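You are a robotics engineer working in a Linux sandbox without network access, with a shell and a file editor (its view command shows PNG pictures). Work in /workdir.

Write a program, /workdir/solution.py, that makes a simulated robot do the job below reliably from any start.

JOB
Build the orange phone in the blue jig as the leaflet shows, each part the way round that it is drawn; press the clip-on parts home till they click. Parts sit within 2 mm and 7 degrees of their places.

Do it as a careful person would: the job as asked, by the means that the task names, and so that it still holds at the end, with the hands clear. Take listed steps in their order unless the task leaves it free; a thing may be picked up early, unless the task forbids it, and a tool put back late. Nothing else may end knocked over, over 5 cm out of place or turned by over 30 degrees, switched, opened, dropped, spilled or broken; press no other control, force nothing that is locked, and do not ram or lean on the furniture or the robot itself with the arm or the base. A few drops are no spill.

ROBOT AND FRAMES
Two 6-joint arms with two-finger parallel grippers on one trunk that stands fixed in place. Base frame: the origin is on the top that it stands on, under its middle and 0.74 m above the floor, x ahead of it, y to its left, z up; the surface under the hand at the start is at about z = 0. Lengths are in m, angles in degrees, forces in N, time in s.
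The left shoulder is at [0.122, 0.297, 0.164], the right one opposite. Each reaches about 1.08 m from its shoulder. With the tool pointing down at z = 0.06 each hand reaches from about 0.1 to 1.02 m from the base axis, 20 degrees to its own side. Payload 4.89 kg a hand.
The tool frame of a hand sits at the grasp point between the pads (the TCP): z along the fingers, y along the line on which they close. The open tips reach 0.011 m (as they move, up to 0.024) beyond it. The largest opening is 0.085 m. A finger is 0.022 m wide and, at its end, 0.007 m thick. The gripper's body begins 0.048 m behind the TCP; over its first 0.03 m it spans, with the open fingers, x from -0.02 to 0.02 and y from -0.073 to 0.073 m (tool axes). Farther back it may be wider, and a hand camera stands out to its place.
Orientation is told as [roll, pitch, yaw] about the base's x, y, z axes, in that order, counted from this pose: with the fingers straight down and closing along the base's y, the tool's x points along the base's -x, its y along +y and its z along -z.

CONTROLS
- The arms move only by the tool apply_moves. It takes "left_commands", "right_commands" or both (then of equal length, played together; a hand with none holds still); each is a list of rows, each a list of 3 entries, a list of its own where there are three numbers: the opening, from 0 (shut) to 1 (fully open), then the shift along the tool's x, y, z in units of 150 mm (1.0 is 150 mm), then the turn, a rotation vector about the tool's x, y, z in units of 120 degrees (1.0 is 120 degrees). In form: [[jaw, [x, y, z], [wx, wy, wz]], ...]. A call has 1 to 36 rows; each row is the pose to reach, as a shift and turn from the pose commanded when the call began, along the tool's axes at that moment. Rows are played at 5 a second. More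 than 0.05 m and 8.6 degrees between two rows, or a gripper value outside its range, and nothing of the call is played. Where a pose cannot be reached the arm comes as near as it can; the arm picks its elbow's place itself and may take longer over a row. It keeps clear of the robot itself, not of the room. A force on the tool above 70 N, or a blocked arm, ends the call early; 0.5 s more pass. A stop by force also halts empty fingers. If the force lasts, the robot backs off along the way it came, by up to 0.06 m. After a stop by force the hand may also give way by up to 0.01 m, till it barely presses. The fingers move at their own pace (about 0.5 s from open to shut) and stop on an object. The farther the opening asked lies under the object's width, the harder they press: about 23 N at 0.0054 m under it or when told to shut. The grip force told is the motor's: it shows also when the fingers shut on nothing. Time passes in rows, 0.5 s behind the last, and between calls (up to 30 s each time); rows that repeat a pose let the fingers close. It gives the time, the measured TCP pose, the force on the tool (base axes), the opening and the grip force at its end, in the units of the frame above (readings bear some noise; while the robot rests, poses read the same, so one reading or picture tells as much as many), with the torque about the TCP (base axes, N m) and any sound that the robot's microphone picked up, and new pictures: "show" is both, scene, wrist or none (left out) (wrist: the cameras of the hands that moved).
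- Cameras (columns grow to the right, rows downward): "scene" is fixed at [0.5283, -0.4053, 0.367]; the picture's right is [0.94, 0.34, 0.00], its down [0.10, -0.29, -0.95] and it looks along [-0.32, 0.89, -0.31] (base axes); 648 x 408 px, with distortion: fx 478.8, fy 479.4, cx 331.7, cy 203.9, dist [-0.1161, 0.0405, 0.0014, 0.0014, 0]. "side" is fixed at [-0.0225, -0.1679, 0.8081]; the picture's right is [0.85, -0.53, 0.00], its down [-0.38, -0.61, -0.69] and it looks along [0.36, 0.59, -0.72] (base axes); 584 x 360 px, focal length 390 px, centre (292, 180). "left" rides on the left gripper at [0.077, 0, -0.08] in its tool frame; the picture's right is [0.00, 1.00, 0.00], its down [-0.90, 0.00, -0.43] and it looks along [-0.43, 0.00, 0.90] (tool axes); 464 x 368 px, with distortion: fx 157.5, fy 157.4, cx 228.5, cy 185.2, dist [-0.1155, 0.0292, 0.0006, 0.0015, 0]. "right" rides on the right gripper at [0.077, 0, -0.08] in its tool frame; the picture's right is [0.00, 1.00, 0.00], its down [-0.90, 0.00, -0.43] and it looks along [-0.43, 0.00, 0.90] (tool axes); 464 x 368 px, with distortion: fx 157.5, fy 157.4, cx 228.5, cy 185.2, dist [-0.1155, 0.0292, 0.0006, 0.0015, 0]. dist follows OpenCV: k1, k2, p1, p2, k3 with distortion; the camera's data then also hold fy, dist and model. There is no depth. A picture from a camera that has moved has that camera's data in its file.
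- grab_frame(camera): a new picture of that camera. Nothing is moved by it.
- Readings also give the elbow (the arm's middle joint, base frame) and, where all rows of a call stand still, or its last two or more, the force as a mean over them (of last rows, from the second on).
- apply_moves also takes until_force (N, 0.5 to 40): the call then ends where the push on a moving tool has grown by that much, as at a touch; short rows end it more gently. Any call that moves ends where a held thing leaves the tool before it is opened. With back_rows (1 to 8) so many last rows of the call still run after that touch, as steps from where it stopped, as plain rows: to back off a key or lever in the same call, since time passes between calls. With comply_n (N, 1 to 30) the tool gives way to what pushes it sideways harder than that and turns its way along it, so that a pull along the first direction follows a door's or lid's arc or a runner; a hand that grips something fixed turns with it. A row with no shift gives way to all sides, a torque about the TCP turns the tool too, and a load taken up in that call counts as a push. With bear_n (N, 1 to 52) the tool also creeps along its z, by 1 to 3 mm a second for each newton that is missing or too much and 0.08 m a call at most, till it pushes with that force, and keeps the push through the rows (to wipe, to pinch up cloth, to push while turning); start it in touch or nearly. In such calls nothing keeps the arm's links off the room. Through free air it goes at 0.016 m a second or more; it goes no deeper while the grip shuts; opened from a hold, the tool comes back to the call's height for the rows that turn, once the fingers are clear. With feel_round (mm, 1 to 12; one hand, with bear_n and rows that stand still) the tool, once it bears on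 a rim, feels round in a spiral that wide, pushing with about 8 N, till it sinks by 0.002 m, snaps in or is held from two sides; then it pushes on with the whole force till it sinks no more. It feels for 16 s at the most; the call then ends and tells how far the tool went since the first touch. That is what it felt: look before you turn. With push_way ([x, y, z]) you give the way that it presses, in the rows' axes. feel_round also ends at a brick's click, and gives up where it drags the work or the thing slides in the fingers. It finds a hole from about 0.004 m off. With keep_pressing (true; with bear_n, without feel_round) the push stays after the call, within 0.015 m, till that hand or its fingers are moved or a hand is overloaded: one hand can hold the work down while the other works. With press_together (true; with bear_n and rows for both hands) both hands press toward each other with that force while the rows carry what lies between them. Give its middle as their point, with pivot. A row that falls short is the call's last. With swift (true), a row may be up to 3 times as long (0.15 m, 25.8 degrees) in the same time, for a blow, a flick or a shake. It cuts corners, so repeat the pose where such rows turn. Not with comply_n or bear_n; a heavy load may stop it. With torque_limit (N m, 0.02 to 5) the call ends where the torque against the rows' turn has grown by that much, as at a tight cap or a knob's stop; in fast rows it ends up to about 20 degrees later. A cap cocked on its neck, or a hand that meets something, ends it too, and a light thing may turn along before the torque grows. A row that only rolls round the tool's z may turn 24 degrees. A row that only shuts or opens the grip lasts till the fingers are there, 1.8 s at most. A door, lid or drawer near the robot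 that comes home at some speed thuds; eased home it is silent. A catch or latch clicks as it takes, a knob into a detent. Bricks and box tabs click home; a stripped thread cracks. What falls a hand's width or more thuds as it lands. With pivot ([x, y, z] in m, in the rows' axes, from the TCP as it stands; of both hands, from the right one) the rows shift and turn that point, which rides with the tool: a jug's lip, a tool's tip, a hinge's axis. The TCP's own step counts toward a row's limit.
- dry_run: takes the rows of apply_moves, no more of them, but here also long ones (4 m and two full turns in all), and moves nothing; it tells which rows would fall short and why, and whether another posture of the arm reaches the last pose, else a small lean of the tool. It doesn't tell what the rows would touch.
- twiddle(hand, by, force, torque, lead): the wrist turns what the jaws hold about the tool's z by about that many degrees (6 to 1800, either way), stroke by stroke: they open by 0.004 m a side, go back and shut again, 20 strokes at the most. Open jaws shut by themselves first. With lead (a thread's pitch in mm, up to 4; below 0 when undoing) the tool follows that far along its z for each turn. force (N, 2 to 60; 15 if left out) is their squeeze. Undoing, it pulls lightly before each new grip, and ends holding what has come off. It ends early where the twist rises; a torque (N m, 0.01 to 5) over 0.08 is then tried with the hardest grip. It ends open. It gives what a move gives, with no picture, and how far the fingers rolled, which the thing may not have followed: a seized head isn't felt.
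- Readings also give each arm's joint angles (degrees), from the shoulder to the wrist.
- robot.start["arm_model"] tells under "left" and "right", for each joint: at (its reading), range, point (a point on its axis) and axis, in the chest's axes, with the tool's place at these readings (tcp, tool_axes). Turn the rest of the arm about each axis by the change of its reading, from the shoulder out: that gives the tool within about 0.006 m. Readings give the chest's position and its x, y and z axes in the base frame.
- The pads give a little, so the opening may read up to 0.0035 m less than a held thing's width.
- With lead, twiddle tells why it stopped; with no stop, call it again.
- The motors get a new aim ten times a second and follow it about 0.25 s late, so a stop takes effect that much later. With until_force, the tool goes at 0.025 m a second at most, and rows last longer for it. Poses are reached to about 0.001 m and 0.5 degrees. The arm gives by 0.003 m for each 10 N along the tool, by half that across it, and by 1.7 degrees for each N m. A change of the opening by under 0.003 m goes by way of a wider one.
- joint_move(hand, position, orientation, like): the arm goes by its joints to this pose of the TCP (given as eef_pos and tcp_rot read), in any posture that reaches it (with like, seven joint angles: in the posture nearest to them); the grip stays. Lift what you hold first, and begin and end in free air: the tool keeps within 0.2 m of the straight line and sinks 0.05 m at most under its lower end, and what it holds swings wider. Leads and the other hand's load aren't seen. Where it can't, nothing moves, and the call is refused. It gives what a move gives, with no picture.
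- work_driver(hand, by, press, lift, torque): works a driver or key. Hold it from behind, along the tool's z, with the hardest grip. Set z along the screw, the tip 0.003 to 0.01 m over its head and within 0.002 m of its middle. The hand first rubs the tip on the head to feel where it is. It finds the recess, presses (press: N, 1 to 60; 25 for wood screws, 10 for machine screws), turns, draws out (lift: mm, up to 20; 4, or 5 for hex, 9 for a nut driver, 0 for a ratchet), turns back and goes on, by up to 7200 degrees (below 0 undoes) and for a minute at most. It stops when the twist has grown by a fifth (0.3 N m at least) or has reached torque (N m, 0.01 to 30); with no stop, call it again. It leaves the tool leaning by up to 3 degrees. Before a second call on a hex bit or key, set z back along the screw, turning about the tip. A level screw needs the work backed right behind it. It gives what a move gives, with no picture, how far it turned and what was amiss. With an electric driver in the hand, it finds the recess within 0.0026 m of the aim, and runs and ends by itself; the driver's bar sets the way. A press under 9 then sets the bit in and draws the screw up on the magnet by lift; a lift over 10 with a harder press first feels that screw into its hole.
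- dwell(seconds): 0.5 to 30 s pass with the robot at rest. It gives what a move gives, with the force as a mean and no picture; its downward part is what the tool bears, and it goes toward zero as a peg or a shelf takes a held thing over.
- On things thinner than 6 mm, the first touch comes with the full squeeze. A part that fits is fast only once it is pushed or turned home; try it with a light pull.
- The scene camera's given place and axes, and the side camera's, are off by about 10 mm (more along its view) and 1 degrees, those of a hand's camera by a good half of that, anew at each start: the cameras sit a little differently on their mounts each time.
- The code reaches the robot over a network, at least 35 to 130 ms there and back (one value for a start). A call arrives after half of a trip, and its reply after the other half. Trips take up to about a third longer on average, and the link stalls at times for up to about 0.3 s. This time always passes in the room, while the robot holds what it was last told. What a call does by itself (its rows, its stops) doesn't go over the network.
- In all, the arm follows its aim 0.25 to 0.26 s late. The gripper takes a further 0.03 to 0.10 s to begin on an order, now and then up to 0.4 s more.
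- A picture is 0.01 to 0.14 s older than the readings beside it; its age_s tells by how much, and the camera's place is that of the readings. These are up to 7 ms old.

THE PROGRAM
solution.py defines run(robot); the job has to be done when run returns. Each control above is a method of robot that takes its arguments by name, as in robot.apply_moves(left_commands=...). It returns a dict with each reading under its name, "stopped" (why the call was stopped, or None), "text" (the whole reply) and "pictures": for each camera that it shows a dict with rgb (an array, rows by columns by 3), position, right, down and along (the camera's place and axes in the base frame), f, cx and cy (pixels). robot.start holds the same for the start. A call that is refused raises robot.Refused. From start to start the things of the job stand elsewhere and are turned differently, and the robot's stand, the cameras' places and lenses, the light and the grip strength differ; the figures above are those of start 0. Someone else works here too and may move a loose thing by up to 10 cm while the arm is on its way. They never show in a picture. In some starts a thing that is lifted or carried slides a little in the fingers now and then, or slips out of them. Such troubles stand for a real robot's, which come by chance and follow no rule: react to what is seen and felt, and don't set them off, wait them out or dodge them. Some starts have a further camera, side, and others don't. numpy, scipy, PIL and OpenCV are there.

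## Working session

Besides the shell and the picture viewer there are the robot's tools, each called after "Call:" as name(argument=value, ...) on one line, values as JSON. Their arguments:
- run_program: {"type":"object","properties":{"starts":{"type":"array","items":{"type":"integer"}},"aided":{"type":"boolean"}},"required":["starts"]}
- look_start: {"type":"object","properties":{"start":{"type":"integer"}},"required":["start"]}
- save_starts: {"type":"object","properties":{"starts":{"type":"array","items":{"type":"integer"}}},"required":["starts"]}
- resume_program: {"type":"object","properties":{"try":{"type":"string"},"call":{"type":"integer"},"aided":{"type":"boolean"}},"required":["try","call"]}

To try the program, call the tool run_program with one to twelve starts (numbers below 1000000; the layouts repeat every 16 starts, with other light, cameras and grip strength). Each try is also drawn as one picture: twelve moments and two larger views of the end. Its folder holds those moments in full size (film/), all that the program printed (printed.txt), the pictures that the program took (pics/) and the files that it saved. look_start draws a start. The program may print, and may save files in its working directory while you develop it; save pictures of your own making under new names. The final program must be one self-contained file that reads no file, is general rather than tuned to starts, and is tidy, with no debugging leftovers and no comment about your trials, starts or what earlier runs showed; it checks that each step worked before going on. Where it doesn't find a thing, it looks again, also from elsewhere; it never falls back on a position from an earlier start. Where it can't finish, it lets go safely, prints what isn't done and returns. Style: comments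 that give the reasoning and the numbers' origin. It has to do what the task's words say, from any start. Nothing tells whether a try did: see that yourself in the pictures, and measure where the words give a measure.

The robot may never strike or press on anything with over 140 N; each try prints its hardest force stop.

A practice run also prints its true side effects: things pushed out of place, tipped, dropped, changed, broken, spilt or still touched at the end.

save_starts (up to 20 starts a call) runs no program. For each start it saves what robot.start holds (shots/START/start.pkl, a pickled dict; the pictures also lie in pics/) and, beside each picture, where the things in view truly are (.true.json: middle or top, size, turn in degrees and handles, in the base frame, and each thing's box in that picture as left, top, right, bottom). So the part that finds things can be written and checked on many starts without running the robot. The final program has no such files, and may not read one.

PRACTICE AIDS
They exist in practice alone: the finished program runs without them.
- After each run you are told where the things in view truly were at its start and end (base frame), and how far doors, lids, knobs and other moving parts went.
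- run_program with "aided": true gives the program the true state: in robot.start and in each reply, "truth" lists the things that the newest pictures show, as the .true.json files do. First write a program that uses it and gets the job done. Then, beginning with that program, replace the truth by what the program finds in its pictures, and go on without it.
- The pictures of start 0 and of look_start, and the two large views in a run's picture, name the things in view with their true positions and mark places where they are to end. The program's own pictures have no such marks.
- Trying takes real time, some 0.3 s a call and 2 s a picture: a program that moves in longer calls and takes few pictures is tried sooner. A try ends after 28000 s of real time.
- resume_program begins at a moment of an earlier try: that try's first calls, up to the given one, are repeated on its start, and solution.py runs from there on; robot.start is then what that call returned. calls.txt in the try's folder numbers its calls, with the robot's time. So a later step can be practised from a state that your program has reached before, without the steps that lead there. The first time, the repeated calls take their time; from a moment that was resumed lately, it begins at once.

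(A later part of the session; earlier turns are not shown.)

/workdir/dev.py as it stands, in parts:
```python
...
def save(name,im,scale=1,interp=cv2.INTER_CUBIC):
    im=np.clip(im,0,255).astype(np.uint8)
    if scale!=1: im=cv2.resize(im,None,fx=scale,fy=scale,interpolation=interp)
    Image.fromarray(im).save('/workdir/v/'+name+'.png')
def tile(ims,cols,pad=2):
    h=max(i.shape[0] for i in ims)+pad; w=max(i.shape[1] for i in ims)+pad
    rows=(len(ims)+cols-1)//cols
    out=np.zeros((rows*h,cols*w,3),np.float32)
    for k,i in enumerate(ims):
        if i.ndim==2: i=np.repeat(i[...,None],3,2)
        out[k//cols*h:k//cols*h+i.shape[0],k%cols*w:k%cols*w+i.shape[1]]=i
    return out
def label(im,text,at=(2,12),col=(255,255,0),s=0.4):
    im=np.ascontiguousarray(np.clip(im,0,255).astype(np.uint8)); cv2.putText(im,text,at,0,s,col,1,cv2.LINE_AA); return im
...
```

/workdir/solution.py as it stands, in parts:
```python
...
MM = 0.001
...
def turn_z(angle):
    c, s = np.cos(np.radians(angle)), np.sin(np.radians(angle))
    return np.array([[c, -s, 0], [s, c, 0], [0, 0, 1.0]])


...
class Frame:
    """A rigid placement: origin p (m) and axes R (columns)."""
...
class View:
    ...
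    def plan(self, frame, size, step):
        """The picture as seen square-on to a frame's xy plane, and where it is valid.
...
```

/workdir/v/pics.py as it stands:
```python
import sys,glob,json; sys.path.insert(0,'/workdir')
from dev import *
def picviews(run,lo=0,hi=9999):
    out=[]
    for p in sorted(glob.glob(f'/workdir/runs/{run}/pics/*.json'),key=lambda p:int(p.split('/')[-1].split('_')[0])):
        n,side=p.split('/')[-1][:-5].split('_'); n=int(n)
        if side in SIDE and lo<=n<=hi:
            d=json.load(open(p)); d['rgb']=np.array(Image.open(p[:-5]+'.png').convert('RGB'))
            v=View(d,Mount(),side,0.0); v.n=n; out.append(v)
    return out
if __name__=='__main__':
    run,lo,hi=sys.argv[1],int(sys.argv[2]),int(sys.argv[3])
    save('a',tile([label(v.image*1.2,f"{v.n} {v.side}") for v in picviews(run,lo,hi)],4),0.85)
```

Call:
run_program(starts=[154,155,156,157,158,159,160,161,162,163,164,165])

```text
start 154: the program ran to its end; ended at 1284 s after 856 calls; force stops 0; side effects: none; picture: runs/054_start154/film.png
truly, at the start (base frame, m): phone frame middle [0.268, 0.382, 0.017], turned -90.0 degrees; earpiece middle [0.184, -0.259, 0.016], turned -104.0 degrees; selfie camera middle [0.305, -0.286, 0.016], turned -104.0 degrees; headphone jack middle [0.123, -0.245, 0.016], turned -103.0 degrees; loudspeaker middle [0.137, -0.185, 0.016], turned -99.0 degrees; vibration motor middle [0.258, -0.212, 0.015], turned -101.0 degrees; green main board middle [0.268, 0.255, 0.015], turned -89.0 degrees; blue port board middle [0.363, 0.209, 0.015], turned -94.0 degrees; teal battery middle [0.364, 0.419, 0.016], turned -86.0 degrees; fingerprint reader middle [0.244, -0.272, 0.015], turned -105.0 degrees; main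 camera middle [0.15, -0.124, 0.016], turned -104.0 degrees; wide camera middle [0.332, -0.164, 0.016], turned -101.0 degrees; square shield middle [0.211, -0.138, 0.015], turned -105.0 degrees; copper shield middle [0.318, -0.225, 0.015], turned -106.0 degrees; card reader middle [0.327, 0.184, 0.008], turned -91.0 degrees; orange link strip middle [0.458, 0.234, 0.013], turned -88.0 degrees
truly, at the end (base frame, m): phone frame middle [0.33, 0.035, 0.02], turned -90.0 degrees; green main board middle [0.33, 0.064, 0.023], turned -90.0 degrees; teal battery middle [0.33, 0.018, 0.022], turned -90.0 degrees; fingerprint reader middle [0.33, 0.055, 0.031], turned -104.0 degrees; orange link strip middle [0.32, 0.018, 0.025], turned -89.0 degrees; large bracket middle [0.33, 0.064, 0.025], turned -90.0 degrees; orange back cover middle [0.33, 0.035, 0.026], turned -90.0 degrees; camera bezel middle [0.339, 0.075, 0.034], turned -90.0 degrees; narrow parts board middle [0.228, -0.205, 0.007], turned -102.0 degrees; leaflet middle [0.611, 0.016, 0.133], turned -90.0 degrees; wide parts board middle [0.363, 0.319, 0.007], turned -90.0 degrees
phone frame: in place
headphone jack: in place
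  earpiece: it does not show where it was seen
earpiece: in place
selfie camera: in place
vibration motor: in place
loudspeaker: in place
main board: in place
port board: in place
wide camera: in place, clicked home
main camera: in place, clicked home
  square shield: it does not show where it was seen
square shield: in place, clicked home
card reader: in place, clicked home
copper shield: in place, clicked home
battery: in place
link strip: in place, clicked home
large bracket: in place, clicked home
small bracket: in place, clicked home
fingerprint reader: in place
back cover: in place, clicked home
camera cover: in place, clicked home
The phone is built.

start 155: the program ran to its end; ended at 1375 s after 847 calls; force stops 0; side effects: none; picture: runs/054_start155/film.png
truly, at the start (base frame, m): phone frame middle [0.193, 0.276, 0.017], turned -73.0 degrees; earpiece middle [0.25, -0.371, 0.016], turned -88.0 degrees; selfie camera middle [0.374, -0.364, 0.016], turned -88.0 degrees; headphone jack middle [0.188, -0.374, 0.016], turned -88.0 degrees; loudspeaker middle [0.185, -0.312, 0.016], turned -83.0 degrees; vibration motor middle [0.308, -0.306, 0.015], turned -86.0 degrees; green main board middle [0.23, 0.154, 0.015], turned -72.0 degrees; blue port board middle [0.334, 0.139, 0.015], turned -77.0 degrees; teal battery middle [0.273, 0.34, 0.016], turned -69.0 degrees; fingerprint reader middle [0.312, -0.367, 0.015], turned -89.0 degrees; main camera middle [0.181, -0.25, 0.016], turned -88.0 degrees; wide camera middle [0.367, -0.24, 0.016], turned -86.0 degrees; square shield middle [0.243, -0.247, 0.015], turned -90.0 degrees; copper shield middle [0.37, -0.302, 0.015], turned -91.0 degrees; card reader middle [0.423,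 -0.142, 0.002], turned -96.0 degrees; orange link strip middle [0.418, 0.19, 0.013], turned -71.0 degrees
truly, at the end (base frame, m): phone frame middle [0.33, -0.065, 0.02], turned -90.0 degrees; loudspeaker middle [0.347, -0.119, 0.022], turned -90.0 degrees; green main board middle [0.33, -0.036, 0.023], turned -90.0 degrees; blue port board middle [0.327, -0.12, 0.023], turned -90.0 degrees; teal battery middle [0.33, -0.082, 0.022], turned -90.0 degrees; fingerprint reader middle [0.33, -0.045, 0.031], turned -88.0 degrees; square shield middle [0.337, -0.044, 0.024], turned -91.0 degrees; orange link strip middle [0.32, -0.082, 0.025], turned -91.0 degrees; large bracket middle [0.33, -0.036, 0.025], turned -90.0 degrees; small bracket middle [0.33, -0.119, 0.024], turned 90.0 degrees; orange back cover middle [0.33, -0.065, 0.026], turned -90.0 degrees; camera bezel middle [0.339, -0.025, 0.034], turned -91.0 degrees; narrow parts board middle [0.277, -0.307, 0.007], turned -87.0 degrees; leaflet middle [0.616, -0.079, 0.133], turned -91.0 degrees
phone frame: in place
headphone jack: in place
earpiece: in place
selfie camera: in place
vibration motor: in place
  loudspeaker: the left hand stays 1 mm short: stopped in row 2 (left hand): the held thing left the tool; the commanded pose is now the measured one
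  the fingers stand 11.8 mm apart instead of 16.6
loudspeaker: in place
main board: in place
port board: in place
wide camera: in place, clicked home
main camera: in place, clicked home
square shield: in place, clicked home
card reader: in place, clicked home
copper shield: in place, clicked home
battery: in place
link strip: in place, clicked home
large bracket: in place, clicked home
small bracket: in place, clicked home
fingerprint reader: in place
back cover: in place, clicked home
camera cover: in place, clicked home
The phone is built.

start 156: the program ran to its end; ended at 1558 s after 935 calls; force stops 0; side effects: none; picture: runs/054_start156/film.png
truly, at the start (base frame, m): phone frame middle [0.216, 0.32, 0.017], turned -91.0 degrees; earpiece middle [0.326, -0.388, 0.016], turned -89.0 degrees; selfie camera middle [0.449, -0.382, 0.016], turned -88.0 degrees; headphone jack middle [0.264, -0.391, 0.016], turned -88.0 degrees; loudspeaker middle [0.261, -0.329, 0.016], turned -84.0 degrees; vibration motor middle [0.385, -0.323, 0.015], turned -86.0 degrees; green main board middle [0.214, 0.193, 0.015], turned -90.0 degrees; blue port board middle [0.308, 0.147, 0.015], turned -95.0 degrees; teal battery middle [0.312, 0.357, 0.016], turned -87.0 degrees; fingerprint reader middle [0.388, -0.385, 0.015], turned -90.0 degrees; main camera middle [0.258, -0.267, 0.016], turned -89.0 degrees; wide camera middle [0.444, -0.258, 0.016], turned -86.0 degrees; square shield middle [0.32, -0.264, 0.015], turned -90.0 degrees; copper shield middle [0.447, -0.32, 0.015], turned -91.0 degrees; card reader middle [0.133, -0.2, 0.002], turned 67.0 degrees; orange link strip middle [0.404, 0.17, 0.013], turned -88.0 degrees
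truly, at the end (base frame, m): phone frame middle [0.33, -0.065, 0.02], turned -90.0 degrees; loudspeaker middle [0.347, -0.119, 0.022], turned -90.0 degrees; green main board middle [0.33, -0.036, 0.023], turned -90.0 degrees; blue port board middle [0.327, -0.119, 0.023], turned -90.0 degrees; teal battery middle [0.33, -0.082, 0.022], turned -90.0 degrees; fingerprint reader middle [0.33, -0.044, 0.031], turned -89.0 degrees; main camera middle [0.347, -0.025, 0.025], turned -90.0 degrees; wide camera middle [0.33, -0.025, 0.025], turned -90.0 degrees; square shield middle [0.337, -0.044, 0.024], turned -90.0 degrees; orange link strip middle [0.32, -0.082, 0.025], turned -90.0 degrees; large bracket middle [0.33, -0.036, 0.025], turned -91.0 degrees; small bracket middle [0.33, -0.119, 0.024], turned 90.0 degrees; orange back cover middle [0.33, -0.065, 0.026], turned -90.0 degrees; camera bezel middle [0.339, -0.025, 0.034], turned -90.0 degrees; wide parts board middle [0.31, 0.257, 0.007], turned -91.0 degrees; narrow parts board middle [0.354, -0.324, 0.007], turned -87.0 degrees
phone frame: in place
headphone jack: in place
earpiece: in place
selfie camera: in place
vibration motor: in place
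loudspeaker: in place
main board: in place
port board: in place
wide camera: in place, clicked home
main camera: in place, clicked home
square shield: in place, clicked home
  card reader: the left arm was stopped on its way: stopped in row 13 (left hand): the held thing left the tool; the commanded pose is now the measured one
  the fingers stand 8.3 mm apart instead of 13.8
card reader: in place, clicked home
copper shield: in place, clicked home
battery: in place
link strip: in place, clicked home
large bracket: in place, clicked home
small bracket: in place, clicked home
fingerprint reader: in place
back cover: in place, clicked home
camera cover: in place, clicked home
The phone is built.

start 157: the program ran to its end; ended at 1526 s after 1012 calls; force stops 0; side effects: none; picture: runs/054_start157/film.png
truly, at the start (base frame, m): phone frame middle [0.225, 0.588, 0.017], turned -99.0 degrees; earpiece middle [0.193, -0.113, 0.016], turned -80.0 degrees; selfie camera middle [0.314, -0.09, 0.016], turned -80.0 degrees; headphone jack middle [0.132, -0.125, 0.016], turned -80.0 degrees; loudspeaker middle [0.12, -0.064, 0.016], turned -75.0 degrees; vibration motor middle [0.242, -0.041, 0.015], turned -78.0 degrees; green main board middle [0.204, 0.462, 0.015], turned -98.0 degrees; blue port board middle [0.291, 0.402, 0.015], turned -103.0 degrees; teal battery middle [0.325, 0.61, 0.016], turned -96.0 degrees; fingerprint reader middle [0.254, -0.102, 0.015], turned -82.0 degrees; main camera middle [0.108, -0.003, 0.016], turned -81.0 degrees; wide camera middle [0.291, 0.032, 0.016], turned -78.0 degrees; square shield middle [0.169, 0.008, 0.015], turned -82.0 degrees; copper shield middle [0.303, -0.029, 0.015], turned -83.0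 degrees; card reader middle [0.483, 0.129, 0.002], turned 164.0 degrees; orange link strip middle [0.388, 0.411, 0.013], turned -97.0 degrees
truly, at the end (base frame, m): phone frame middle [0.33, 0.185, 0.02], turned -90.0 degrees; green main board middle [0.33, 0.214, 0.023], turned -90.0 degrees; teal battery middle [0.33, 0.167, 0.022], turned -90.0 degrees; fingerprint reader middle [0.33, 0.205, 0.031], turned -81.0 degrees; large bracket middle [0.33, 0.214, 0.025], turned -91.0 degrees; small bracket middle [0.33, 0.131, 0.024], turned -90.0 degrees; orange back cover middle [0.33, 0.185, 0.026], turned -90.0 degrees; camera bezel middle [0.339, 0.225, 0.034], turned -91.0 degrees; leaflet middle [0.612, 0.194, 0.133], turned -90.0 degrees; wide parts board middle [0.309, 0.511, 0.007], turned -99.0 degrees; narrow parts board middle [0.212, -0.047, 0.007], turned -79.0 degrees
phone frame: in place
headphone jack: in place
earpiece: in place
selfie camera: in place
vibration motor: in place
loudspeaker: in place
main board: in place
port board: in place
wide camera: in place, clicked home
main camera: in place, clicked home
  square shield: the right arm was stopped on its way: stopped in row 9 (right hand): the held thing left the tool; the commanded pose is now the measured one
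  the fingers stand 12.9 mm apart instead of 17.7
square shield: in place, clicked home
card reader: in place, clicked home
copper shield: in place, clicked home
battery: in place
link strip: in place, clicked home
large bracket: in place, clicked home
small bracket: in place, clicked home
fingerprint reader: in place
back cover: in place, clicked home
camera cover: in place, clicked home
The phone is built.

start 158: the program ran to its end; ended at 1580 s after 1030 calls; force stops 0; side effects: none; picture: runs/054_start158/film.png
truly, at the start (base frame, m): phone frame middle [0.129, 0.715, 0.017], turned -86.0 degrees; earpiece middle [0.251, 0.013, 0.016], turned -68.0 degrees; selfie camera middle [0.364, 0.062, 0.016], turned -68.0 degrees; headphone jack middle [0.194, -0.012, 0.016], turned -68.0 degrees; loudspeaker middle [0.169, 0.045, 0.016], turned -63.0 degrees; vibration motor middle [0.283, 0.094, 0.015], turned -66.0 degrees; green main board middle [0.137, 0.588, 0.015], turned -85.0 degrees; blue port board middle [0.235, 0.55, 0.015], turned -90.0 degrees; teal battery middle [0.221, 0.759, 0.016], turned -82.0 degrees; fingerprint reader middle [0.307, 0.037, 0.015], turned -69.0 degrees; main camera middle [0.145, 0.102, 0.016], turned -68.0 degrees; wide camera middle [0.315, 0.176, 0.016], turned -65.0 degrees; square shield middle [0.202, 0.127, 0.015], turned -70.0 degrees; copper shield middle [0.34, 0.119, 0.015], turned -70.0 degrees; card reader middle [0.251, 0.531, 0.008], turned -42.0 degrees; orange link strip middle [0.328, 0.581, 0.013], turned -83.0 degrees
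truly, at the end (base frame, m): phone frame middle [0.33, 0.335, 0.02], turned -90.0 degrees; earpiece middle [0.33, 0.393, 0.022], turned -90.0 degrees; selfie camera middle [0.347, 0.393, 0.022], turned -90.0 degrees; headphone jack middle [0.313, 0.392, 0.022], turned -90.0 degrees; loudspeaker middle [0.347, 0.281, 0.022], turned -90.0 degrees; vibration motor middle [0.311, 0.281, 0.022], turned -65.0 degrees; blue port board middle [0.327, 0.281, 0.023], turned -90.0 degrees; fingerprint reader middle [0.33, 0.355, 0.031], turned -70.0 degrees; wide camera middle [0.33, 0.374, 0.025], turned -90.0 degrees; square shield middle [0.337, 0.356, 0.024], turned -90.0 degrees; copper shield middle [0.314, 0.371, 0.024], turned -90.0 degrees; orange link strip middle [0.32, 0.318, 0.025], turned -89.0 degrees; large bracket middle [0.33, 0.364, 0.025], turned -90.0 degrees; small bracket middle [0.33, 0.281, 0.024], turned -90.0 degrees; orange back cover middle [0.33, 0.335, 0.026], turned -90.0 degrees; camera bezel middle [0.339, 0.375, 0.034], turned -90.0 degrees
phone frame: in place
headphone jack: in place
earpiece: in place
selfie camera: in place
vibration motor: in place
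loudspeaker: in place
main board: in place
port board: in place
wide camera: in place, clicked home
main camera: in place, clicked home
square shield: in place, clicked home
  card reader: the left hand stays 6 mm short: stopped in row 2 (left hand): the force on the tool changed by as much as was asked; the commanded pose now lies on the row's line, as far along as the tool got
card reader: in place, clicked home
copper shield: in place, clicked home
battery: in place
  link strip: it does not click
  link strip: the fingers stand 73.8 mm apart instead of 75.8
link strip: in place, clicked home
large bracket: in place, clicked home
small bracket: in place, clicked home
fingerprint reader: in place
back cover: in place, clicked home
  camera cover: the left arm was stopped on its way: stopped in row 15 (left hand): the held thing left the tool; the commanded pose is now the measured one
  the fingers stand 27.5 mm apart instead of 32.6
camera cover: in place, clicked home
The phone is built.

start 159: the program ran to its end; ended at 1552 s after 980 calls; force stops 0; side effects: none; picture: runs/054_start159/film.png
truly, at the start (base frame, m): phone frame middle [0.239, 0.245, 0.017], turned -84.0 degrees; earpiece middle [0.291, -0.425, 0.016], turned -67.0 degrees; selfie camera middle [0.403, -0.373, 0.016], turned -66.0 degrees; headphone jack middle [0.234, -0.451, 0.016], turned -66.0 degrees; loudspeaker middle [0.208, -0.394, 0.016], turned -62.0 degrees; vibration motor middle [0.321, -0.343, 0.015], turned -64.0 degrees; green main board middle [0.251, 0.119, 0.015], turned -83.0 degrees; blue port board middle [0.35, 0.083, 0.015], turned -88.0 degrees; teal battery middle [0.33, 0.292, 0.016], turned -81.0 degrees; fingerprint reader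 middle [0.347, -0.399, 0.015], turned -68.0 degrees; main camera middle [0.183, -0.338, 0.016], turned -67.0 degrees; wide camera middle [0.352, -0.261, 0.016], turned -64.0 degrees; square shield middle [0.239, -0.312, 0.015], turned -68.0 degrees; copper shield middle [0.378, -0.317, 0.015], turned -69.0 degrees; orange link strip middle [0.442, 0.118, 0.013], turned -82.0 degrees; large bracket middle [0.264, -0.1, 0.01], turned 165.0 degrees
truly, at the end (base frame, m): phone frame middle [0.33, -0.065, 0.02], turned -90.0 degrees; loudspeaker middle [0.347, -0.12, 0.022], turned -90.0 degrees; green main board middle [0.33, -0.036, 0.023], turned -90.0 degrees; blue port board middle [0.327, -0.119, 0.023], turned -90.0 degrees; teal battery middle [0.33, -0.082, 0.022], turned -90.0 degrees; fingerprint reader middle [0.33, -0.045, 0.031], turned -67.0 degrees; main camera middle [0.347, -0.025, 0.025], turned 0.0 degrees; square shield middle [0.337, -0.044, 0.024], turned -90.0 degrees; copper shield middle [0.314, -0.029, 0.024], turned -90.0 degrees; orange link strip middle [0.32, -0.082, 0.025], turned -90.0 degrees; large bracket middle [0.33, -0.036, 0.025], turned -90.0 degrees; small bracket middle [0.33, -0.119, 0.024], turned -90.0 degrees; orange back cover middle [0.33, -0.065, 0.026], turned -90.0 degrees; camera bezel middle [0.339, -0.025, 0.034], turned -90.0 degrees; leaflet middle [0.613, -0.072, 0.133], turned -88.0 degrees; wide parts board middle [0.34, 0.193, 0.007], turned -84.0 degrees
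phone frame: in place
headphone jack: in place
earpiece: in place
selfie camera: in place
vibration motor: in place
loudspeaker: in place
main board: in place
port board: in place
wide camera: in place, clicked home
main camera: in place, clicked home
square shield: in place, clicked home
  card reader: the fingers stand 8.8 mm apart instead of 13.8
  card reader: the fingers stand 9.7 mm apart instead of 13.8
card reader: in place, clicked home
copper shield: in place, clicked home
battery: in place
link strip: in place, clicked home
large bracket: in place, clicked home
small bracket: in place, clicked home
fingerprint reader: in place
back cover: in place, clicked home
camera cover: in place, clicked home
The phone is built.

start 160: the program ran to its end; ended at 1606 s after 933 calls; force stops 0; side effects: none; picture: runs/054_start160/film.png
truly, at the start (base frame, m): phone frame middle [0.224, 0.846, 0.017], turned -97.0 degrees; earpiece middle [0.159, 0.139, 0.016], turned -126.0 degrees; selfie camera middle [0.26, 0.067, 0.016], turned -126.0 degrees; headphone jack middle [0.108, 0.175, 0.016], turned -126.0 degrees; loudspeaker middle [0.144, 0.225, 0.016], turned -121.0 degrees; vibration motor middle [0.245, 0.154, 0.015], turned -124.0 degrees; green main board middle [0.207, 0.72, 0.015], turned -96.0 degrees; blue port board middle [0.295, 0.663, 0.015], turned -102.0 degrees; teal battery middle [0.323, 0.871, 0.016], turned -94.0 degrees; fingerprint reader middle [0.21, 0.103, 0.015], turned -128.0 degrees; main camera middle [0.18, 0.276, 0.016], turned -127.0 degrees; wide camera middle [0.332, 0.169, 0.016], turned -124.0 degrees; square shield middle [0.231, 0.24, 0.015], turned -128.0 degrees; copper shield middle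 [0.296, 0.118, 0.015], turned -129.0 degrees; card reader middle [0.614, 0.176, 0.002], turned 17.0 degrees; orange link strip middle [0.392, 0.675, 0.013], turned -95.0 degrees
truly, at the end (base frame, m): phone frame middle [0.33, 0.435, 0.02], turned -90.0 degrees; earpiece middle [0.33, 0.494, 0.022], turned -91.0 degrees; headphone jack middle [0.313, 0.493, 0.022], turned -90.0 degrees; loudspeaker middle [0.347, 0.381, 0.022], turned -90.0 degrees; green main board middle [0.33, 0.465, 0.023], turned -90.0 degrees; teal battery middle [0.33, 0.418, 0.022], turned -90.0 degrees; fingerprint reader middle [0.33, 0.456, 0.031], turned -125.0 degrees; main camera middle [0.347, 0.475, 0.025], turned 180.0 degrees; wide camera middle [0.33, 0.475, 0.025], turned 180.0 degrees; square shield middle [0.337, 0.457, 0.024], turned -90.0 degrees; copper shield middle [0.314, 0.472, 0.024], turned -90.0 degrees; large bracket middle [0.33, 0.465, 0.025], turned -90.0 degrees; orange back cover middle [0.33, 0.435, 0.026], turned -90.0 degrees; camera bezel middle [0.339, 0.475, 0.034], turned -90.0 degrees; leaflet middle [0.578, 0.44, 0.133], turned -90.0 degrees; narrow parts board middle [0.22, 0.172, 0.007], turned -125.0 degrees
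phone frame: in place
headphone jack: in place
earpiece: in place
selfie camera: in place
vibration motor: in place
  loudspeaker: the left arm cannot make way for the other
loudspeaker: in place
main board: in place
port board: in place
  wide camera: the fingers stand 5.1 mm apart instead of 10.6
  the fingers stand 5.1 mm apart instead of 10.6
wide camera: in place, clicked home
main camera: in place, clicked home
square shield: in place, clicked home
card reader: in place, clicked home
copper shield: in place, clicked home
battery: in place
link strip: in place, clicked home
large bracket: in place, clicked home
small bracket: in place, clicked home
fingerprint reader: in place
back cover: in place, clicked home
camera cover: in place, clicked home
The phone is built.

start 161: the program ran to its end; ended at 1433 s after 949 calls; force stops 0; side effects: none; picture: runs/054_start161/film.png
truly, at the start (base frame, m): phone frame middle [0.267, 0.404, 0.017], turned -88.0 degrees; earpiece middle [0.315, -0.236, 0.016], turned -73.0 degrees; selfie camera middle [0.433, -0.197, 0.016], turned -73.0 degrees; headphone jack middle [0.256, -0.255, 0.016], turned -73.0 degrees; loudspeaker middle [0.237, -0.196, 0.016], turned -68.0 degrees; vibration motor middle [0.355, -0.158, 0.015], turned -71.0 degrees; green main board middle [0.269, 0.277, 0.015], turned -87.0 degrees; blue port board middle [0.365, 0.234, 0.015], turned -93.0 degrees; teal battery middle [0.361, 0.444, 0.016], turned -85.0 degrees; fingerprint reader middle [0.374, -0.217, 0.015], turned -74.0 degrees; main camera middle [0.218, -0.138, 0.016], turned -73.0 degrees; wide camera middle [0.394, -0.079, 0.016], turned -70.0 degrees; square shield middle [0.276, -0.118, 0.015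], turned -75.0 degrees; copper shield middle [0.414, -0.138, 0.015], turned -75.0 degrees; card reader middle [0.248, 0.17, 0.002], turned 82.0 degrees; orange link strip middle [0.46, 0.261, 0.013], turned -86.0 degrees
truly, at the end (base frame, m): phone frame middle [0.33, 0.085, 0.02], turned -90.0 degrees; loudspeaker middle [0.347, 0.03, 0.022], turned -90.0 degrees; green main board middle [0.33, 0.114, 0.023], turned -90.0 degrees; blue port board middle [0.327, 0.03, 0.023], turned -89.0 degrees; teal battery middle [0.33, 0.067, 0.022], turned -90.0 degrees; fingerprint reader middle [0.33, 0.105, 0.031], turned -74.0 degrees; main camera middle [0.347, 0.124, 0.025], turned -90.0 degrees; square shield middle [0.337, 0.106, 0.024], turned -90.0 degrees; orange link strip middle [0.32, 0.068, 0.025], turned -89.0 degrees; large bracket middle [0.33, 0.114, 0.025], turned -90.0 degrees; small bracket middle [0.33, 0.031, 0.024], turned 90.0 degrees; orange back cover middle [0.33, 0.085, 0.026], turned -90.0 degrees; camera bezel middle [0.339, 0.125, 0.034], turned -90.0 degrees; narrow parts board middle [0.325, -0.167, 0.007], turned -72.0 degrees; leaflet middle [0.619, 0.085, 0.133], turned -90.0 degrees; wide parts board middle [0.363, 0.344, 0.007], turned -89.0 degrees
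  looking from elsewhere: no clear way for the left arm to [ 0.219 -0.427  0.157]
  looking from elsewhere: no clear way for the left arm to [ 0.219 -0.427  0.157]
  looking from elsewhere: no clear way for the left arm to [ 0.227 -0.388  0.157]
phone frame: in place
headphone jack: in place
earpiece: in place
selfie camera: in place
vibration motor: in place
loudspeaker: in place
main board: in place
port board: in place
wide camera: in place, clicked home
main camera: in place, clicked home
square shield: in place, clicked home
card reader: in place, clicked home
copper shield: in place, clicked home
  looking from elsewhere: no clear way for the left arm to [0.427 0.408 0.076]
  looking from elsewhere: no clear way for the left arm to [0.427 0.408 0.076]
  looking from elsewhere: no clear way for the left arm to [0.4   0.379 0.076]
  the left hand gets no view of [0.359 0.444 0.012]
battery: in place
link strip: in place, clicked home
large bracket: in place, clicked home
small bracket: in place, clicked home
fingerprint reader: in place
back cover: in place, clicked home
camera cover: in place, clicked home
The phone is built.

start 162: the program ran to its end; ended at 1472 s after 909 calls; force stops 0; side effects: none; picture: runs/054_start162/film.png
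truly, at the start (base frame, m): phone frame middle [0.168, 0.226, 0.017], turned -82.0 degrees; earpiece middle [0.183, -0.318, 0.016], turned -96.0 degrees; selfie camera middle [0.306, -0.327, 0.016], turned -95.0 degrees; headphone jack middle [0.121, -0.313, 0.016], turned -95.0 degrees; loudspeaker middle [0.126, -0.251, 0.016], turned -90.0 degrees; vibration motor middle [0.249, -0.261, 0.015], turned -93.0 degrees; green main board middle [0.185, 0.1, 0.015], turned -81.0 degrees; blue port board middle [0.286, 0.069, 0.015], turned -86.0 degrees; teal battery middle [0.256, 0.277, 0.016], turned -78.0 degrees; fingerprint reader middle [0.245, -0.322, 0.015], turned -97.0 degrees; main camera middle [0.13, -0.189, 0.016], turned -96.0 degrees; wide camera middle [0.316, -0.203, 0.016], turned -93.0 degrees; square shield middle [0.192, -0.194, 0.015], turned -97.0 degrees; copper shield middle [0.311, -0.265, 0.015], turned -98.0 degrees; card reader middle [0.437, -0.356, 0.002], turned -113.0 degrees; orange link strip middle [0.376, 0.107, 0.013], turned -79.0 degrees
truly, at the end (base frame, m): phone frame middle [0.33, -0.065, 0.02], turned -90.0 degrees; loudspeaker middle [0.347, -0.119, 0.022], turned -90.0 degrees; green main board middle [0.33, -0.036, 0.023], turned -90.0 degrees; teal battery middle [0.33, -0.082, 0.022], turned -90.0 degrees; fingerprint reader middle [0.33, -0.045, 0.031], turned -97.0 degrees; square shield middle [0.337, -0.044, 0.024], turned -90.0 degrees; orange link strip middle [0.32, -0.082, 0.025], turned -90.0 degrees; large bracket middle [0.33, -0.036, 0.025], turned -89.0 degrees; small bracket middle [0.33, -0.119, 0.024], turned 90.0 degrees; orange back cover middle [0.33, -0.065, 0.026], turned -90.0 degrees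; camera bezel middle [0.339, -0.025, 0.034], turned -90.0 degrees; wide parts board middle [0.27, 0.178, 0.007], turned -82.0 degrees; leaflet middle [0.619, -0.065, 0.133], turned -90.0 degrees; narrow parts board middle [0.218, -0.258, 0.007], turned -94.0 degrees
phone frame: in place
headphone jack: in place
earpiece: in place
selfie camera: in place
vibration motor: in place
loudspeaker: in place
main board: in place
port board: in place
wide camera: in place, clicked home
main camera: in place, clicked home
  square shield: it does not show where it was seen
square shield: in place, clicked home
card reader: in place, clicked home
copper shield: in place, clicked home
battery: in place
link strip: in place, clicked home
large bracket: in place, clicked home
small bracket: in place, clicked home
fingerprint reader: in place
back cover: in place, clicked home
camera cover: in place, clicked home
The phone is built.

start 163: the program ran to its end; ended at 1343 s after 864 calls; force stops 0; side effects: none; picture: runs/054_start163/film.png
truly, at the start (base frame, m): phone frame middle [0.247, 0.308, 0.017], turned -101.0 degrees; earpiece middle [0.322, -0.4, 0.016], turned -69.0 degrees; selfie camera middle [0.437, -0.354, 0.016], turned -69.0 degrees; headphone jack middle [0.265, -0.423, 0.016], turned -69.0 degrees; loudspeaker middle [0.242, -0.366, 0.016], turned -64.0 degrees; vibration motor middle [0.357, -0.319, 0.015], turned -67.0 degrees; green main board middle [0.223, 0.183, 0.015], turned -99.0 degrees; blue port board middle [0.308, 0.121, 0.015], turned -105.0 degrees; teal battery middle [0.348, 0.327, 0.016], turned -97.0 degrees; fingerprint reader middle [0.38, -0.377, 0.015], turned -70.0 degrees; main camera middle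 [0.219, -0.308, 0.016], turned -69.0 degrees; wide camera middle [0.391, -0.239, 0.016], turned -67.0 degrees; square shield middle [0.276, -0.285, 0.015], turned -71.0 degrees; copper shield middle [0.414, -0.296, 0.015], turned -72.0 degrees; card reader middle [0.234, -0.43, 0.008], turned 129.0 degrees; orange link strip middle [0.406, 0.128, 0.013], turned -98.0 degrees
truly, at the end (base frame, m): phone frame middle [0.33, -0.065, 0.02], turned -90.0 degrees; loudspeaker middle [0.347, -0.119, 0.022], turned -90.0 degrees; green main board middle [0.33, -0.035, 0.023], turned -90.0 degrees; blue port board middle [0.327, -0.119, 0.023], turned -90.0 degrees; teal battery middle [0.33, -0.082, 0.022], turned -90.0 degrees; fingerprint reader middle [0.33, -0.044, 0.031], turned -72.0 degrees; main camera middle [0.346, -0.025, 0.025], turned -89.0 degrees; wide camera middle [0.33, -0.025, 0.025], turned -89.0 degrees; square shield middle [0.336, -0.043, 0.024], turned -89.0 degrees; orange link strip middle [0.32, -0.082, 0.025], turned -90.0 degrees; large bracket middle [0.33, -0.036, 0.025], turned -90.0 degrees; small bracket middle [0.33, -0.119, 0.024], turned -90.0 degrees; orange back cover middle [0.33, -0.065, 0.026], turned -90.0 degrees; camera bezel middle [0.339, -0.025, 0.034], turned -90.0 degrees; leaflet middle [0.619, -0.122, 0.133], turned -92.0 degrees; wide parts board middle [0.329, 0.229, 0.007], turned -101.0 degrees
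phone frame: in place
headphone jack: in place
earpiece: in place
selfie camera: in place
vibration motor: in place
loudspeaker: in place
main board: in place
port board: in place
wide camera: in place, clicked home
main camera: in place, clicked home
square shield: in place, clicked home
card reader: in place, clicked home
copper shield: in place, clicked home
battery: in place
link strip: in place, clicked home
large bracket: in place, clicked home
small bracket: in place, clicked home
fingerprint reader: in place
back cover: in place, clicked home
camera cover: in place, clicked home
The phone is built.

start 164: the program ran to its end; ended at 1342 s after 876 calls; force stops 0; side effects: none; picture: runs/054_start164/film.png
truly, at the start (base frame, m): phone frame middle [0.218, 0.454, 0.017], turned -91.0 degrees; earpiece middle [0.176, -0.201, 0.016], turned -93.0 degrees; selfie camera middle [0.3, -0.205, 0.016], turned -93.0 degrees; headphone jack middle [0.114, -0.198, 0.016], turned -93.0 degrees; loudspeaker middle [0.117, -0.136, 0.016], turned -88.0 degrees; vibration motor middle [0.241, -0.141, 0.015], turned -91.0 degrees; green main board middle [0.215, 0.327, 0.015], turned -90.0 degrees; blue port board middle [0.309, 0.28, 0.015], turned -95.0 degrees; teal battery middle [0.313, 0.49, 0.016], turned -87.0 degrees; fingerprint reader middle [0.238, -0.203, 0.015], turned -95.0 degrees; main camera middle [0.119, -0.074, 0.016], turned -94.0 degrees; wide camera middle [0.305, -0.082, 0.016], turned -91.0 degrees; square shield middle [0.181, -0.077, 0.015], turned -95.0 degrees; copper shield middle [0.303, -0.143, 0.015], turned -96.0 degrees; card reader middle [0.133, 0.19, 0.002], turned 38.0 degrees; orange link strip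 middle [0.404, 0.303, 0.013], turned -89.0 degrees
truly, at the end (base frame, m): green main board middle [0.28, 0.164, 0.023], turned -90.0 degrees; teal battery middle [0.28, 0.118, 0.022], turned -90.0 degrees; fingerprint reader middle [0.28, 0.156, 0.031], turned -94.0 degrees; large bracket middle [0.28, 0.164, 0.025], turned -89.0 degrees; small bracket middle [0.28, 0.081, 0.024], turned -90.0 degrees; orange back cover middle [0.28, 0.135, 0.026], turned -90.0 degrees; camera bezel middle [0.289, 0.175, 0.034], turned -90.0 degrees; wide parts board middle [0.311, 0.39, 0.007], turned -91.0 degrees; leaflet middle [0.564, 0.15, 0.133], turned -89.0 degrees; narrow parts board middle [0.21, -0.14, 0.007], turned -92.0 degrees
phone frame: in place
headphone jack: in place
earpiece: in place
selfie camera: in place
vibration motor: in place
loudspeaker: in place
main board: in place
port board: in place
wide camera: in place, clicked home
main camera: in place, clicked home
  square shield: it does not show where it was seen
square shield: in place, clicked home
card reader: in place, clicked home
copper shield: in place, clicked home
battery: in place
link strip: in place, clicked home
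large bracket: in place, clicked home
small bracket: in place, clicked home
fingerprint reader: in place
back cover: in place, clicked home
camera cover: in place, clicked home
The phone is built.

start 165: the program ran to its end; ended at 1273 s after 856 calls; force stops 0; side effects: none; picture: runs/054_start165/film.png
truly, at the start (base frame, m): phone frame middle [0.212, 0.458, 0.017], turned -90.0 degrees; earpiece middle [0.183, -0.193, 0.016], turned -93.0 degrees; selfie camera middle [0.307, -0.198, 0.016], turned -93.0 degrees; headphone jack middle [0.121, -0.191, 0.016], turned -93.0 degrees; loudspeaker middle [0.124, -0.129, 0.016], turned -88.0 degrees; vibration motor middle [0.247, -0.133, 0.015], turned -91.0 degrees; green main board middle [0.212, 0.331, 0.015], turned -89.0 degrees; blue port board middle [0.307, 0.286, 0.015], turned -94.0 degrees; teal battery middle [0.307, 0.496, 0.016], turned -86.0 degrees; fingerprint reader middle [0.245, -0.195, 0.015], turned -95.0 degrees; main camera middle [0.126, -0.067, 0.016], turned -94.0 degrees; wide camera middle [0.312, -0.074, 0.016], turned -91.0 degrees; square shield middle [0.188, -0.069, 0.015], turned -95.0 degrees; copper shield middle [0.309, -0.136, 0.015], turned -96.0 degrees; card reader middle [0.131, 0.115, 0.002], turned 42.0 degrees; orange link strip middle [0.402, 0.311, 0.013], turned -87.0 degrees
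truly, at the end (base frame, m): phone frame middle [0.28, 0.135, 0.02], turned -90.0 degrees; teal battery middle [0.28, 0.118, 0.022], turned -90.0 degrees; fingerprint reader middle [0.28, 0.156, 0.031], turned -96.0 degrees; orange link strip middle [0.27, 0.118, 0.025], turned -90.0 degrees; large bracket middle [0.28, 0.164, 0.025], turned -90.0 degrees; small bracket middle [0.28, 0.081, 0.024], turned -90.0 degrees; orange back cover middle [0.28, 0.135, 0.026], turned -90.0 degrees; camera bezel middle [0.289, 0.175, 0.034], turned -90.0 degrees; wide parts board middle [0.307, 0.396, 0.007], turned -90.0 degrees; leaflet middle [0.569, 0.135, 0.133], turned -90.0 degrees; narrow parts board middle [0.217, -0.132, 0.007], turned -92.0 degrees
phone frame: in place
headphone jack: in place
earpiece: in place
selfie camera: in place
vibration motor: in place
loudspeaker: in place
main board: in place
port board: in place
wide camera: in place, clicked home
main camera: in place, clicked home
  square shield: it does not show where it was seen
square shield: in place, clicked home
card reader: in place, clicked home
copper shield: in place, clicked home
battery: in place
link strip: in place, clicked home
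large bracket: in place, clicked home
small bracket: in place, clicked home
fingerprint reader: in place
back cover: in place, clicked home
camera cover: in place, clicked home
The phone is built.
```

```bash
cd /workdir && cmp solution.py v/solution_053.py && cmp solution.py runs/054_start165/solution.py && echo same
sed -i 's/9:(.33,-.065)}/9:(.33,-.065),10:(.33,.035),11:(.33,-.065),12:(.33,-.065),13:(.33,.185)}/' v/inner.py && python3 v/inner.py 054 154 155 156 157 158 159 160 161 162 163 164 165 | cut -c1-80
```

```text
same
154 [(702, 0.16, 0.23), (708, 0.16, 0.16), (724, 0.19, 0.14), (732, 0.17, 0.16),
155 [(703, 0.16, 0.2), (709, 0.16, 0.14), (727, 0.19, 0.13), (742, 0.18, 0.15), 
156 [(757, 0.18, 0.1), (771, 0.2, 0.11), (779, 0.18, 0.14), (797, 0.18, 0.12), (
157 [(840, 0.16, 0.2), (861, 0.18, 0.17), (873, 0.18, 0.16), (890, 0.21, 0.14), 
158 [(744, 0.15, 0.09), (763, 0.17, 0.15), (815, 0.2, 0.15), (817, 0.18, 0.14), 
159 [(815, 0.18, 0.16), (833, 0.21, 0.13), (835, 0.19, 0.28), (837, 0.17, 0.23),
160 [(765, 0.16, 0.19), (778, 0.16, 0.15), (793, 0.19, 0.14), (795, 0.2, 0.17), 
161 [(754, 0.17, 0.2), (769, 0.17, 0.15), (783, 0.19, 0.14), (801, 0.15, 0.12), 
162 [(719, 0.17, 0.11), (733, 0.19, 0.11), (790, 0.17, 0.14), (798, 0.19, 0.14),
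163 [(685, 0.16, 0.15), (697, 0.17, 0.16), (713, 0.2, 0.14), (740, 0.18, 0.13), 
164 [(718, 0.17, 0.14), (733, 0.2, 0.12), (768, 0.18, 0.17), (776, 0.2, 0.16), (
165 [(674, 0.17, 0.16), (688, 0.2, 0.15), (710, 0.15, 0.15), (726, 0.18, 0.14), 
```

View /workdir/v/inner.png

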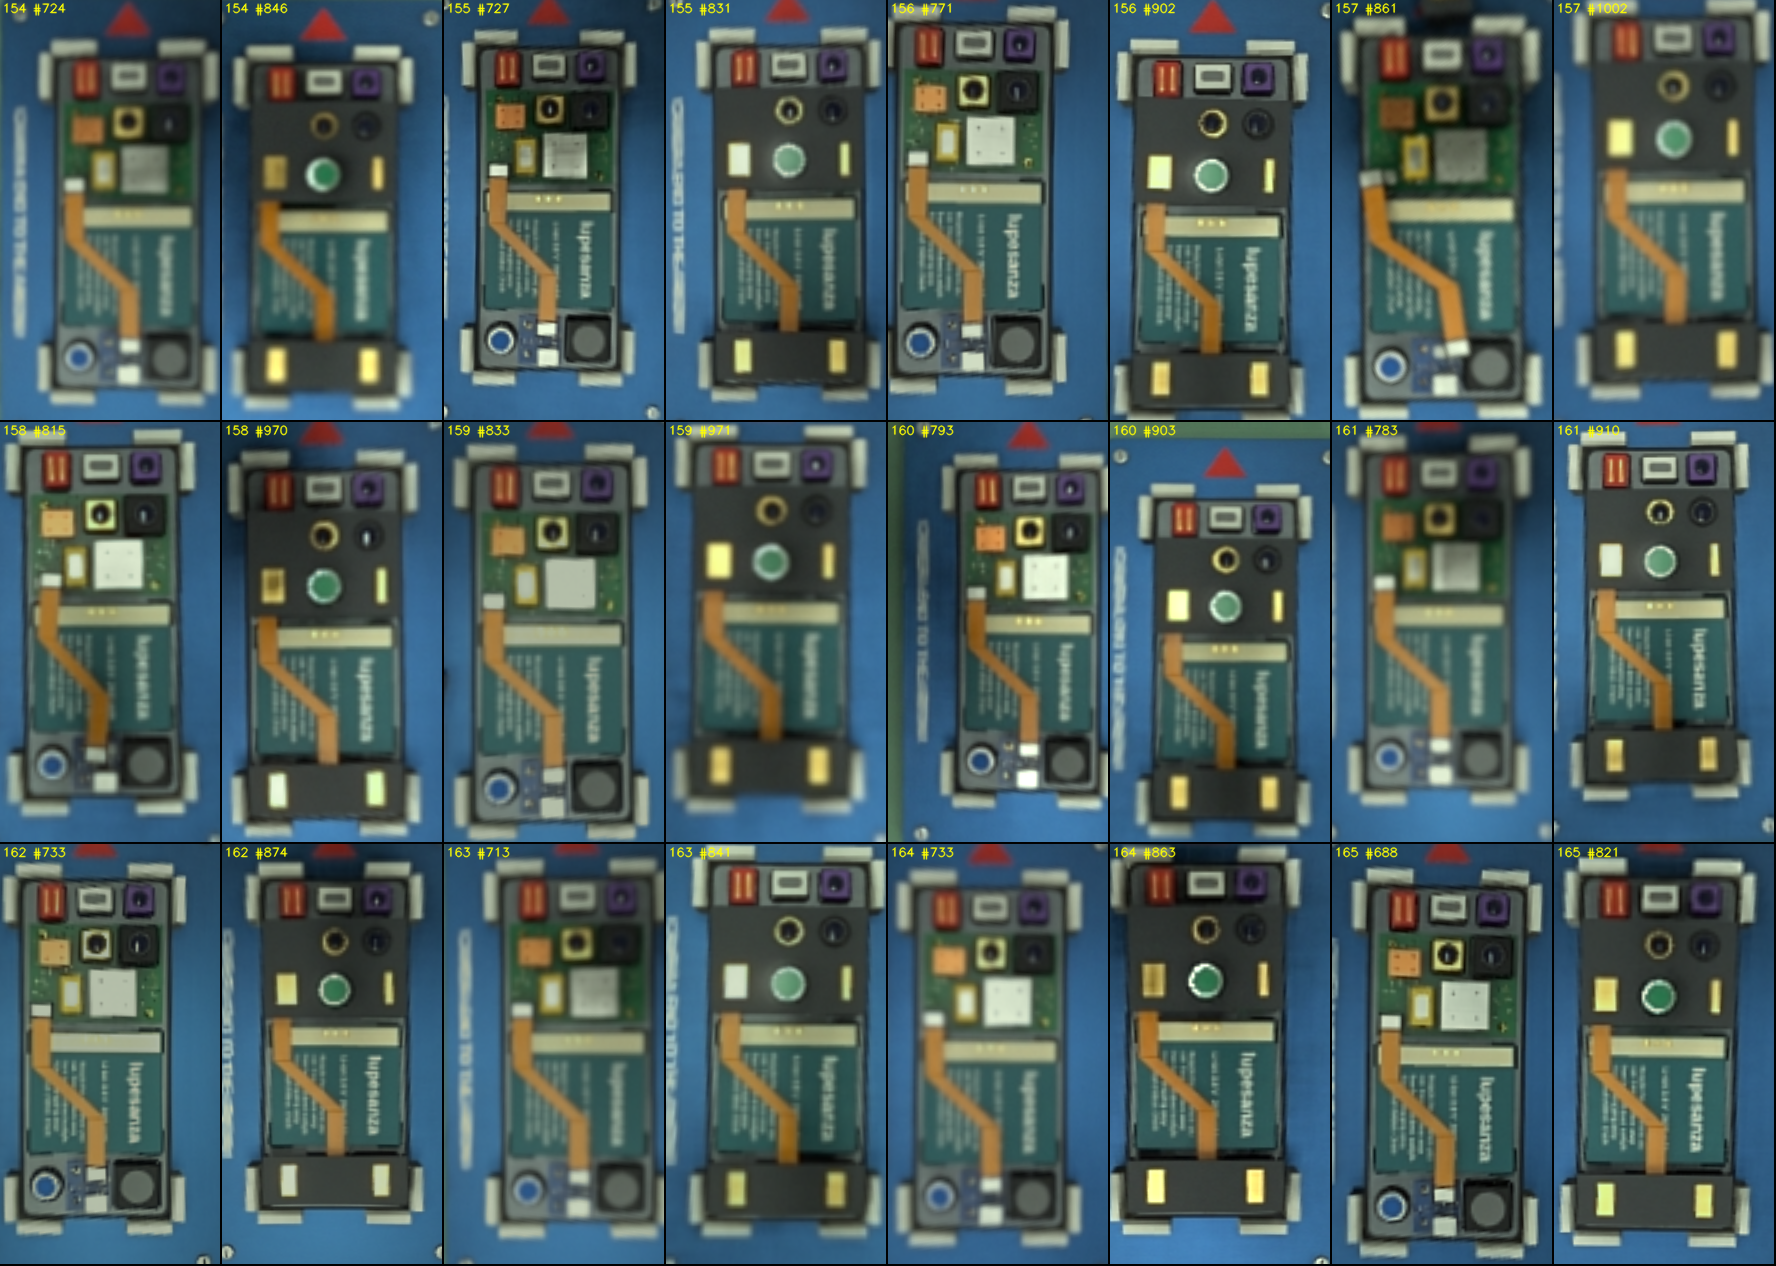

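```bash
cd /workdir && python3 - <<'E'
import sys; sys.path.insert(0,'v')
from pics import *
F=Frame([.33,.185,0.024],turn_z(-90))
ims=[]
for v in picviews('054_start157',861,890):
    im,ok=v.plan(F,(420,220),0.38*MM); ims.append(label(im*(150/np.percentile(im,90)),f'157 #{v.n}'))
top=tile(ims[:7],7)
ends=[label(cv2.resize(np.array(Image.open(f'runs/054_start{s}/film.png').convert('RGB'))[600:1000,0:638],(386,242)),str(s)) for s in range(154,166)]
bot=tile(ends,4)
out=np.zeros((top.shape[0]+bot.shape[0],max(top.shape[1],bot.shape[1]),3))
out[:top.shape[0],:top.shape[1]]=top; out[top.shape[0]:,:bot.shape[1]]=bot
save('last',out)
E
python3 -c "import solution" && cmp solution.py runs/054_start165/solution.py && echo "final file is the one that was run"; grep -c "left the tool" runs/05[34]_start1[456]*/printed.txt | grep -v ':0'
```

```text
final file is the one that was run
runs/053_start142/printed.txt:1
runs/053_start151/printed.txt:1
runs/054_start155/printed.txt:1
runs/054_start156/printed.txt:1
runs/054_start157/printed.txt:1
runs/054_start158/printed.txt:1
```

View /workdir/v/last.png

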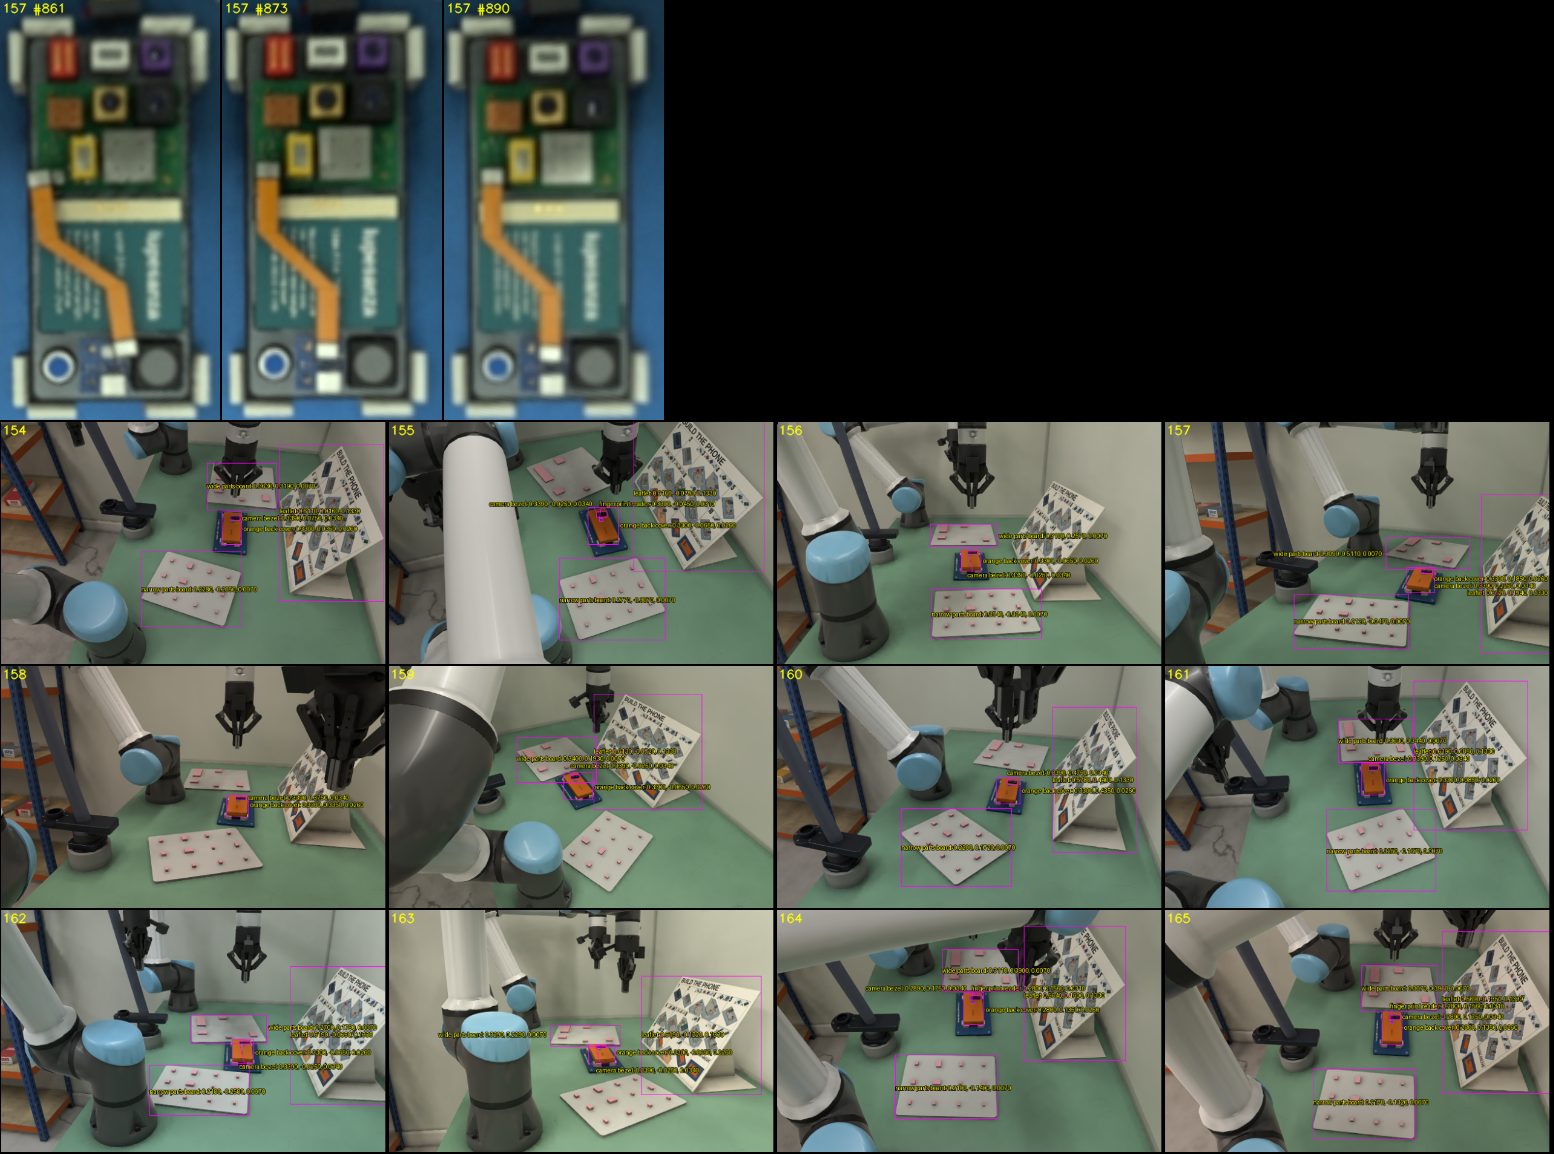

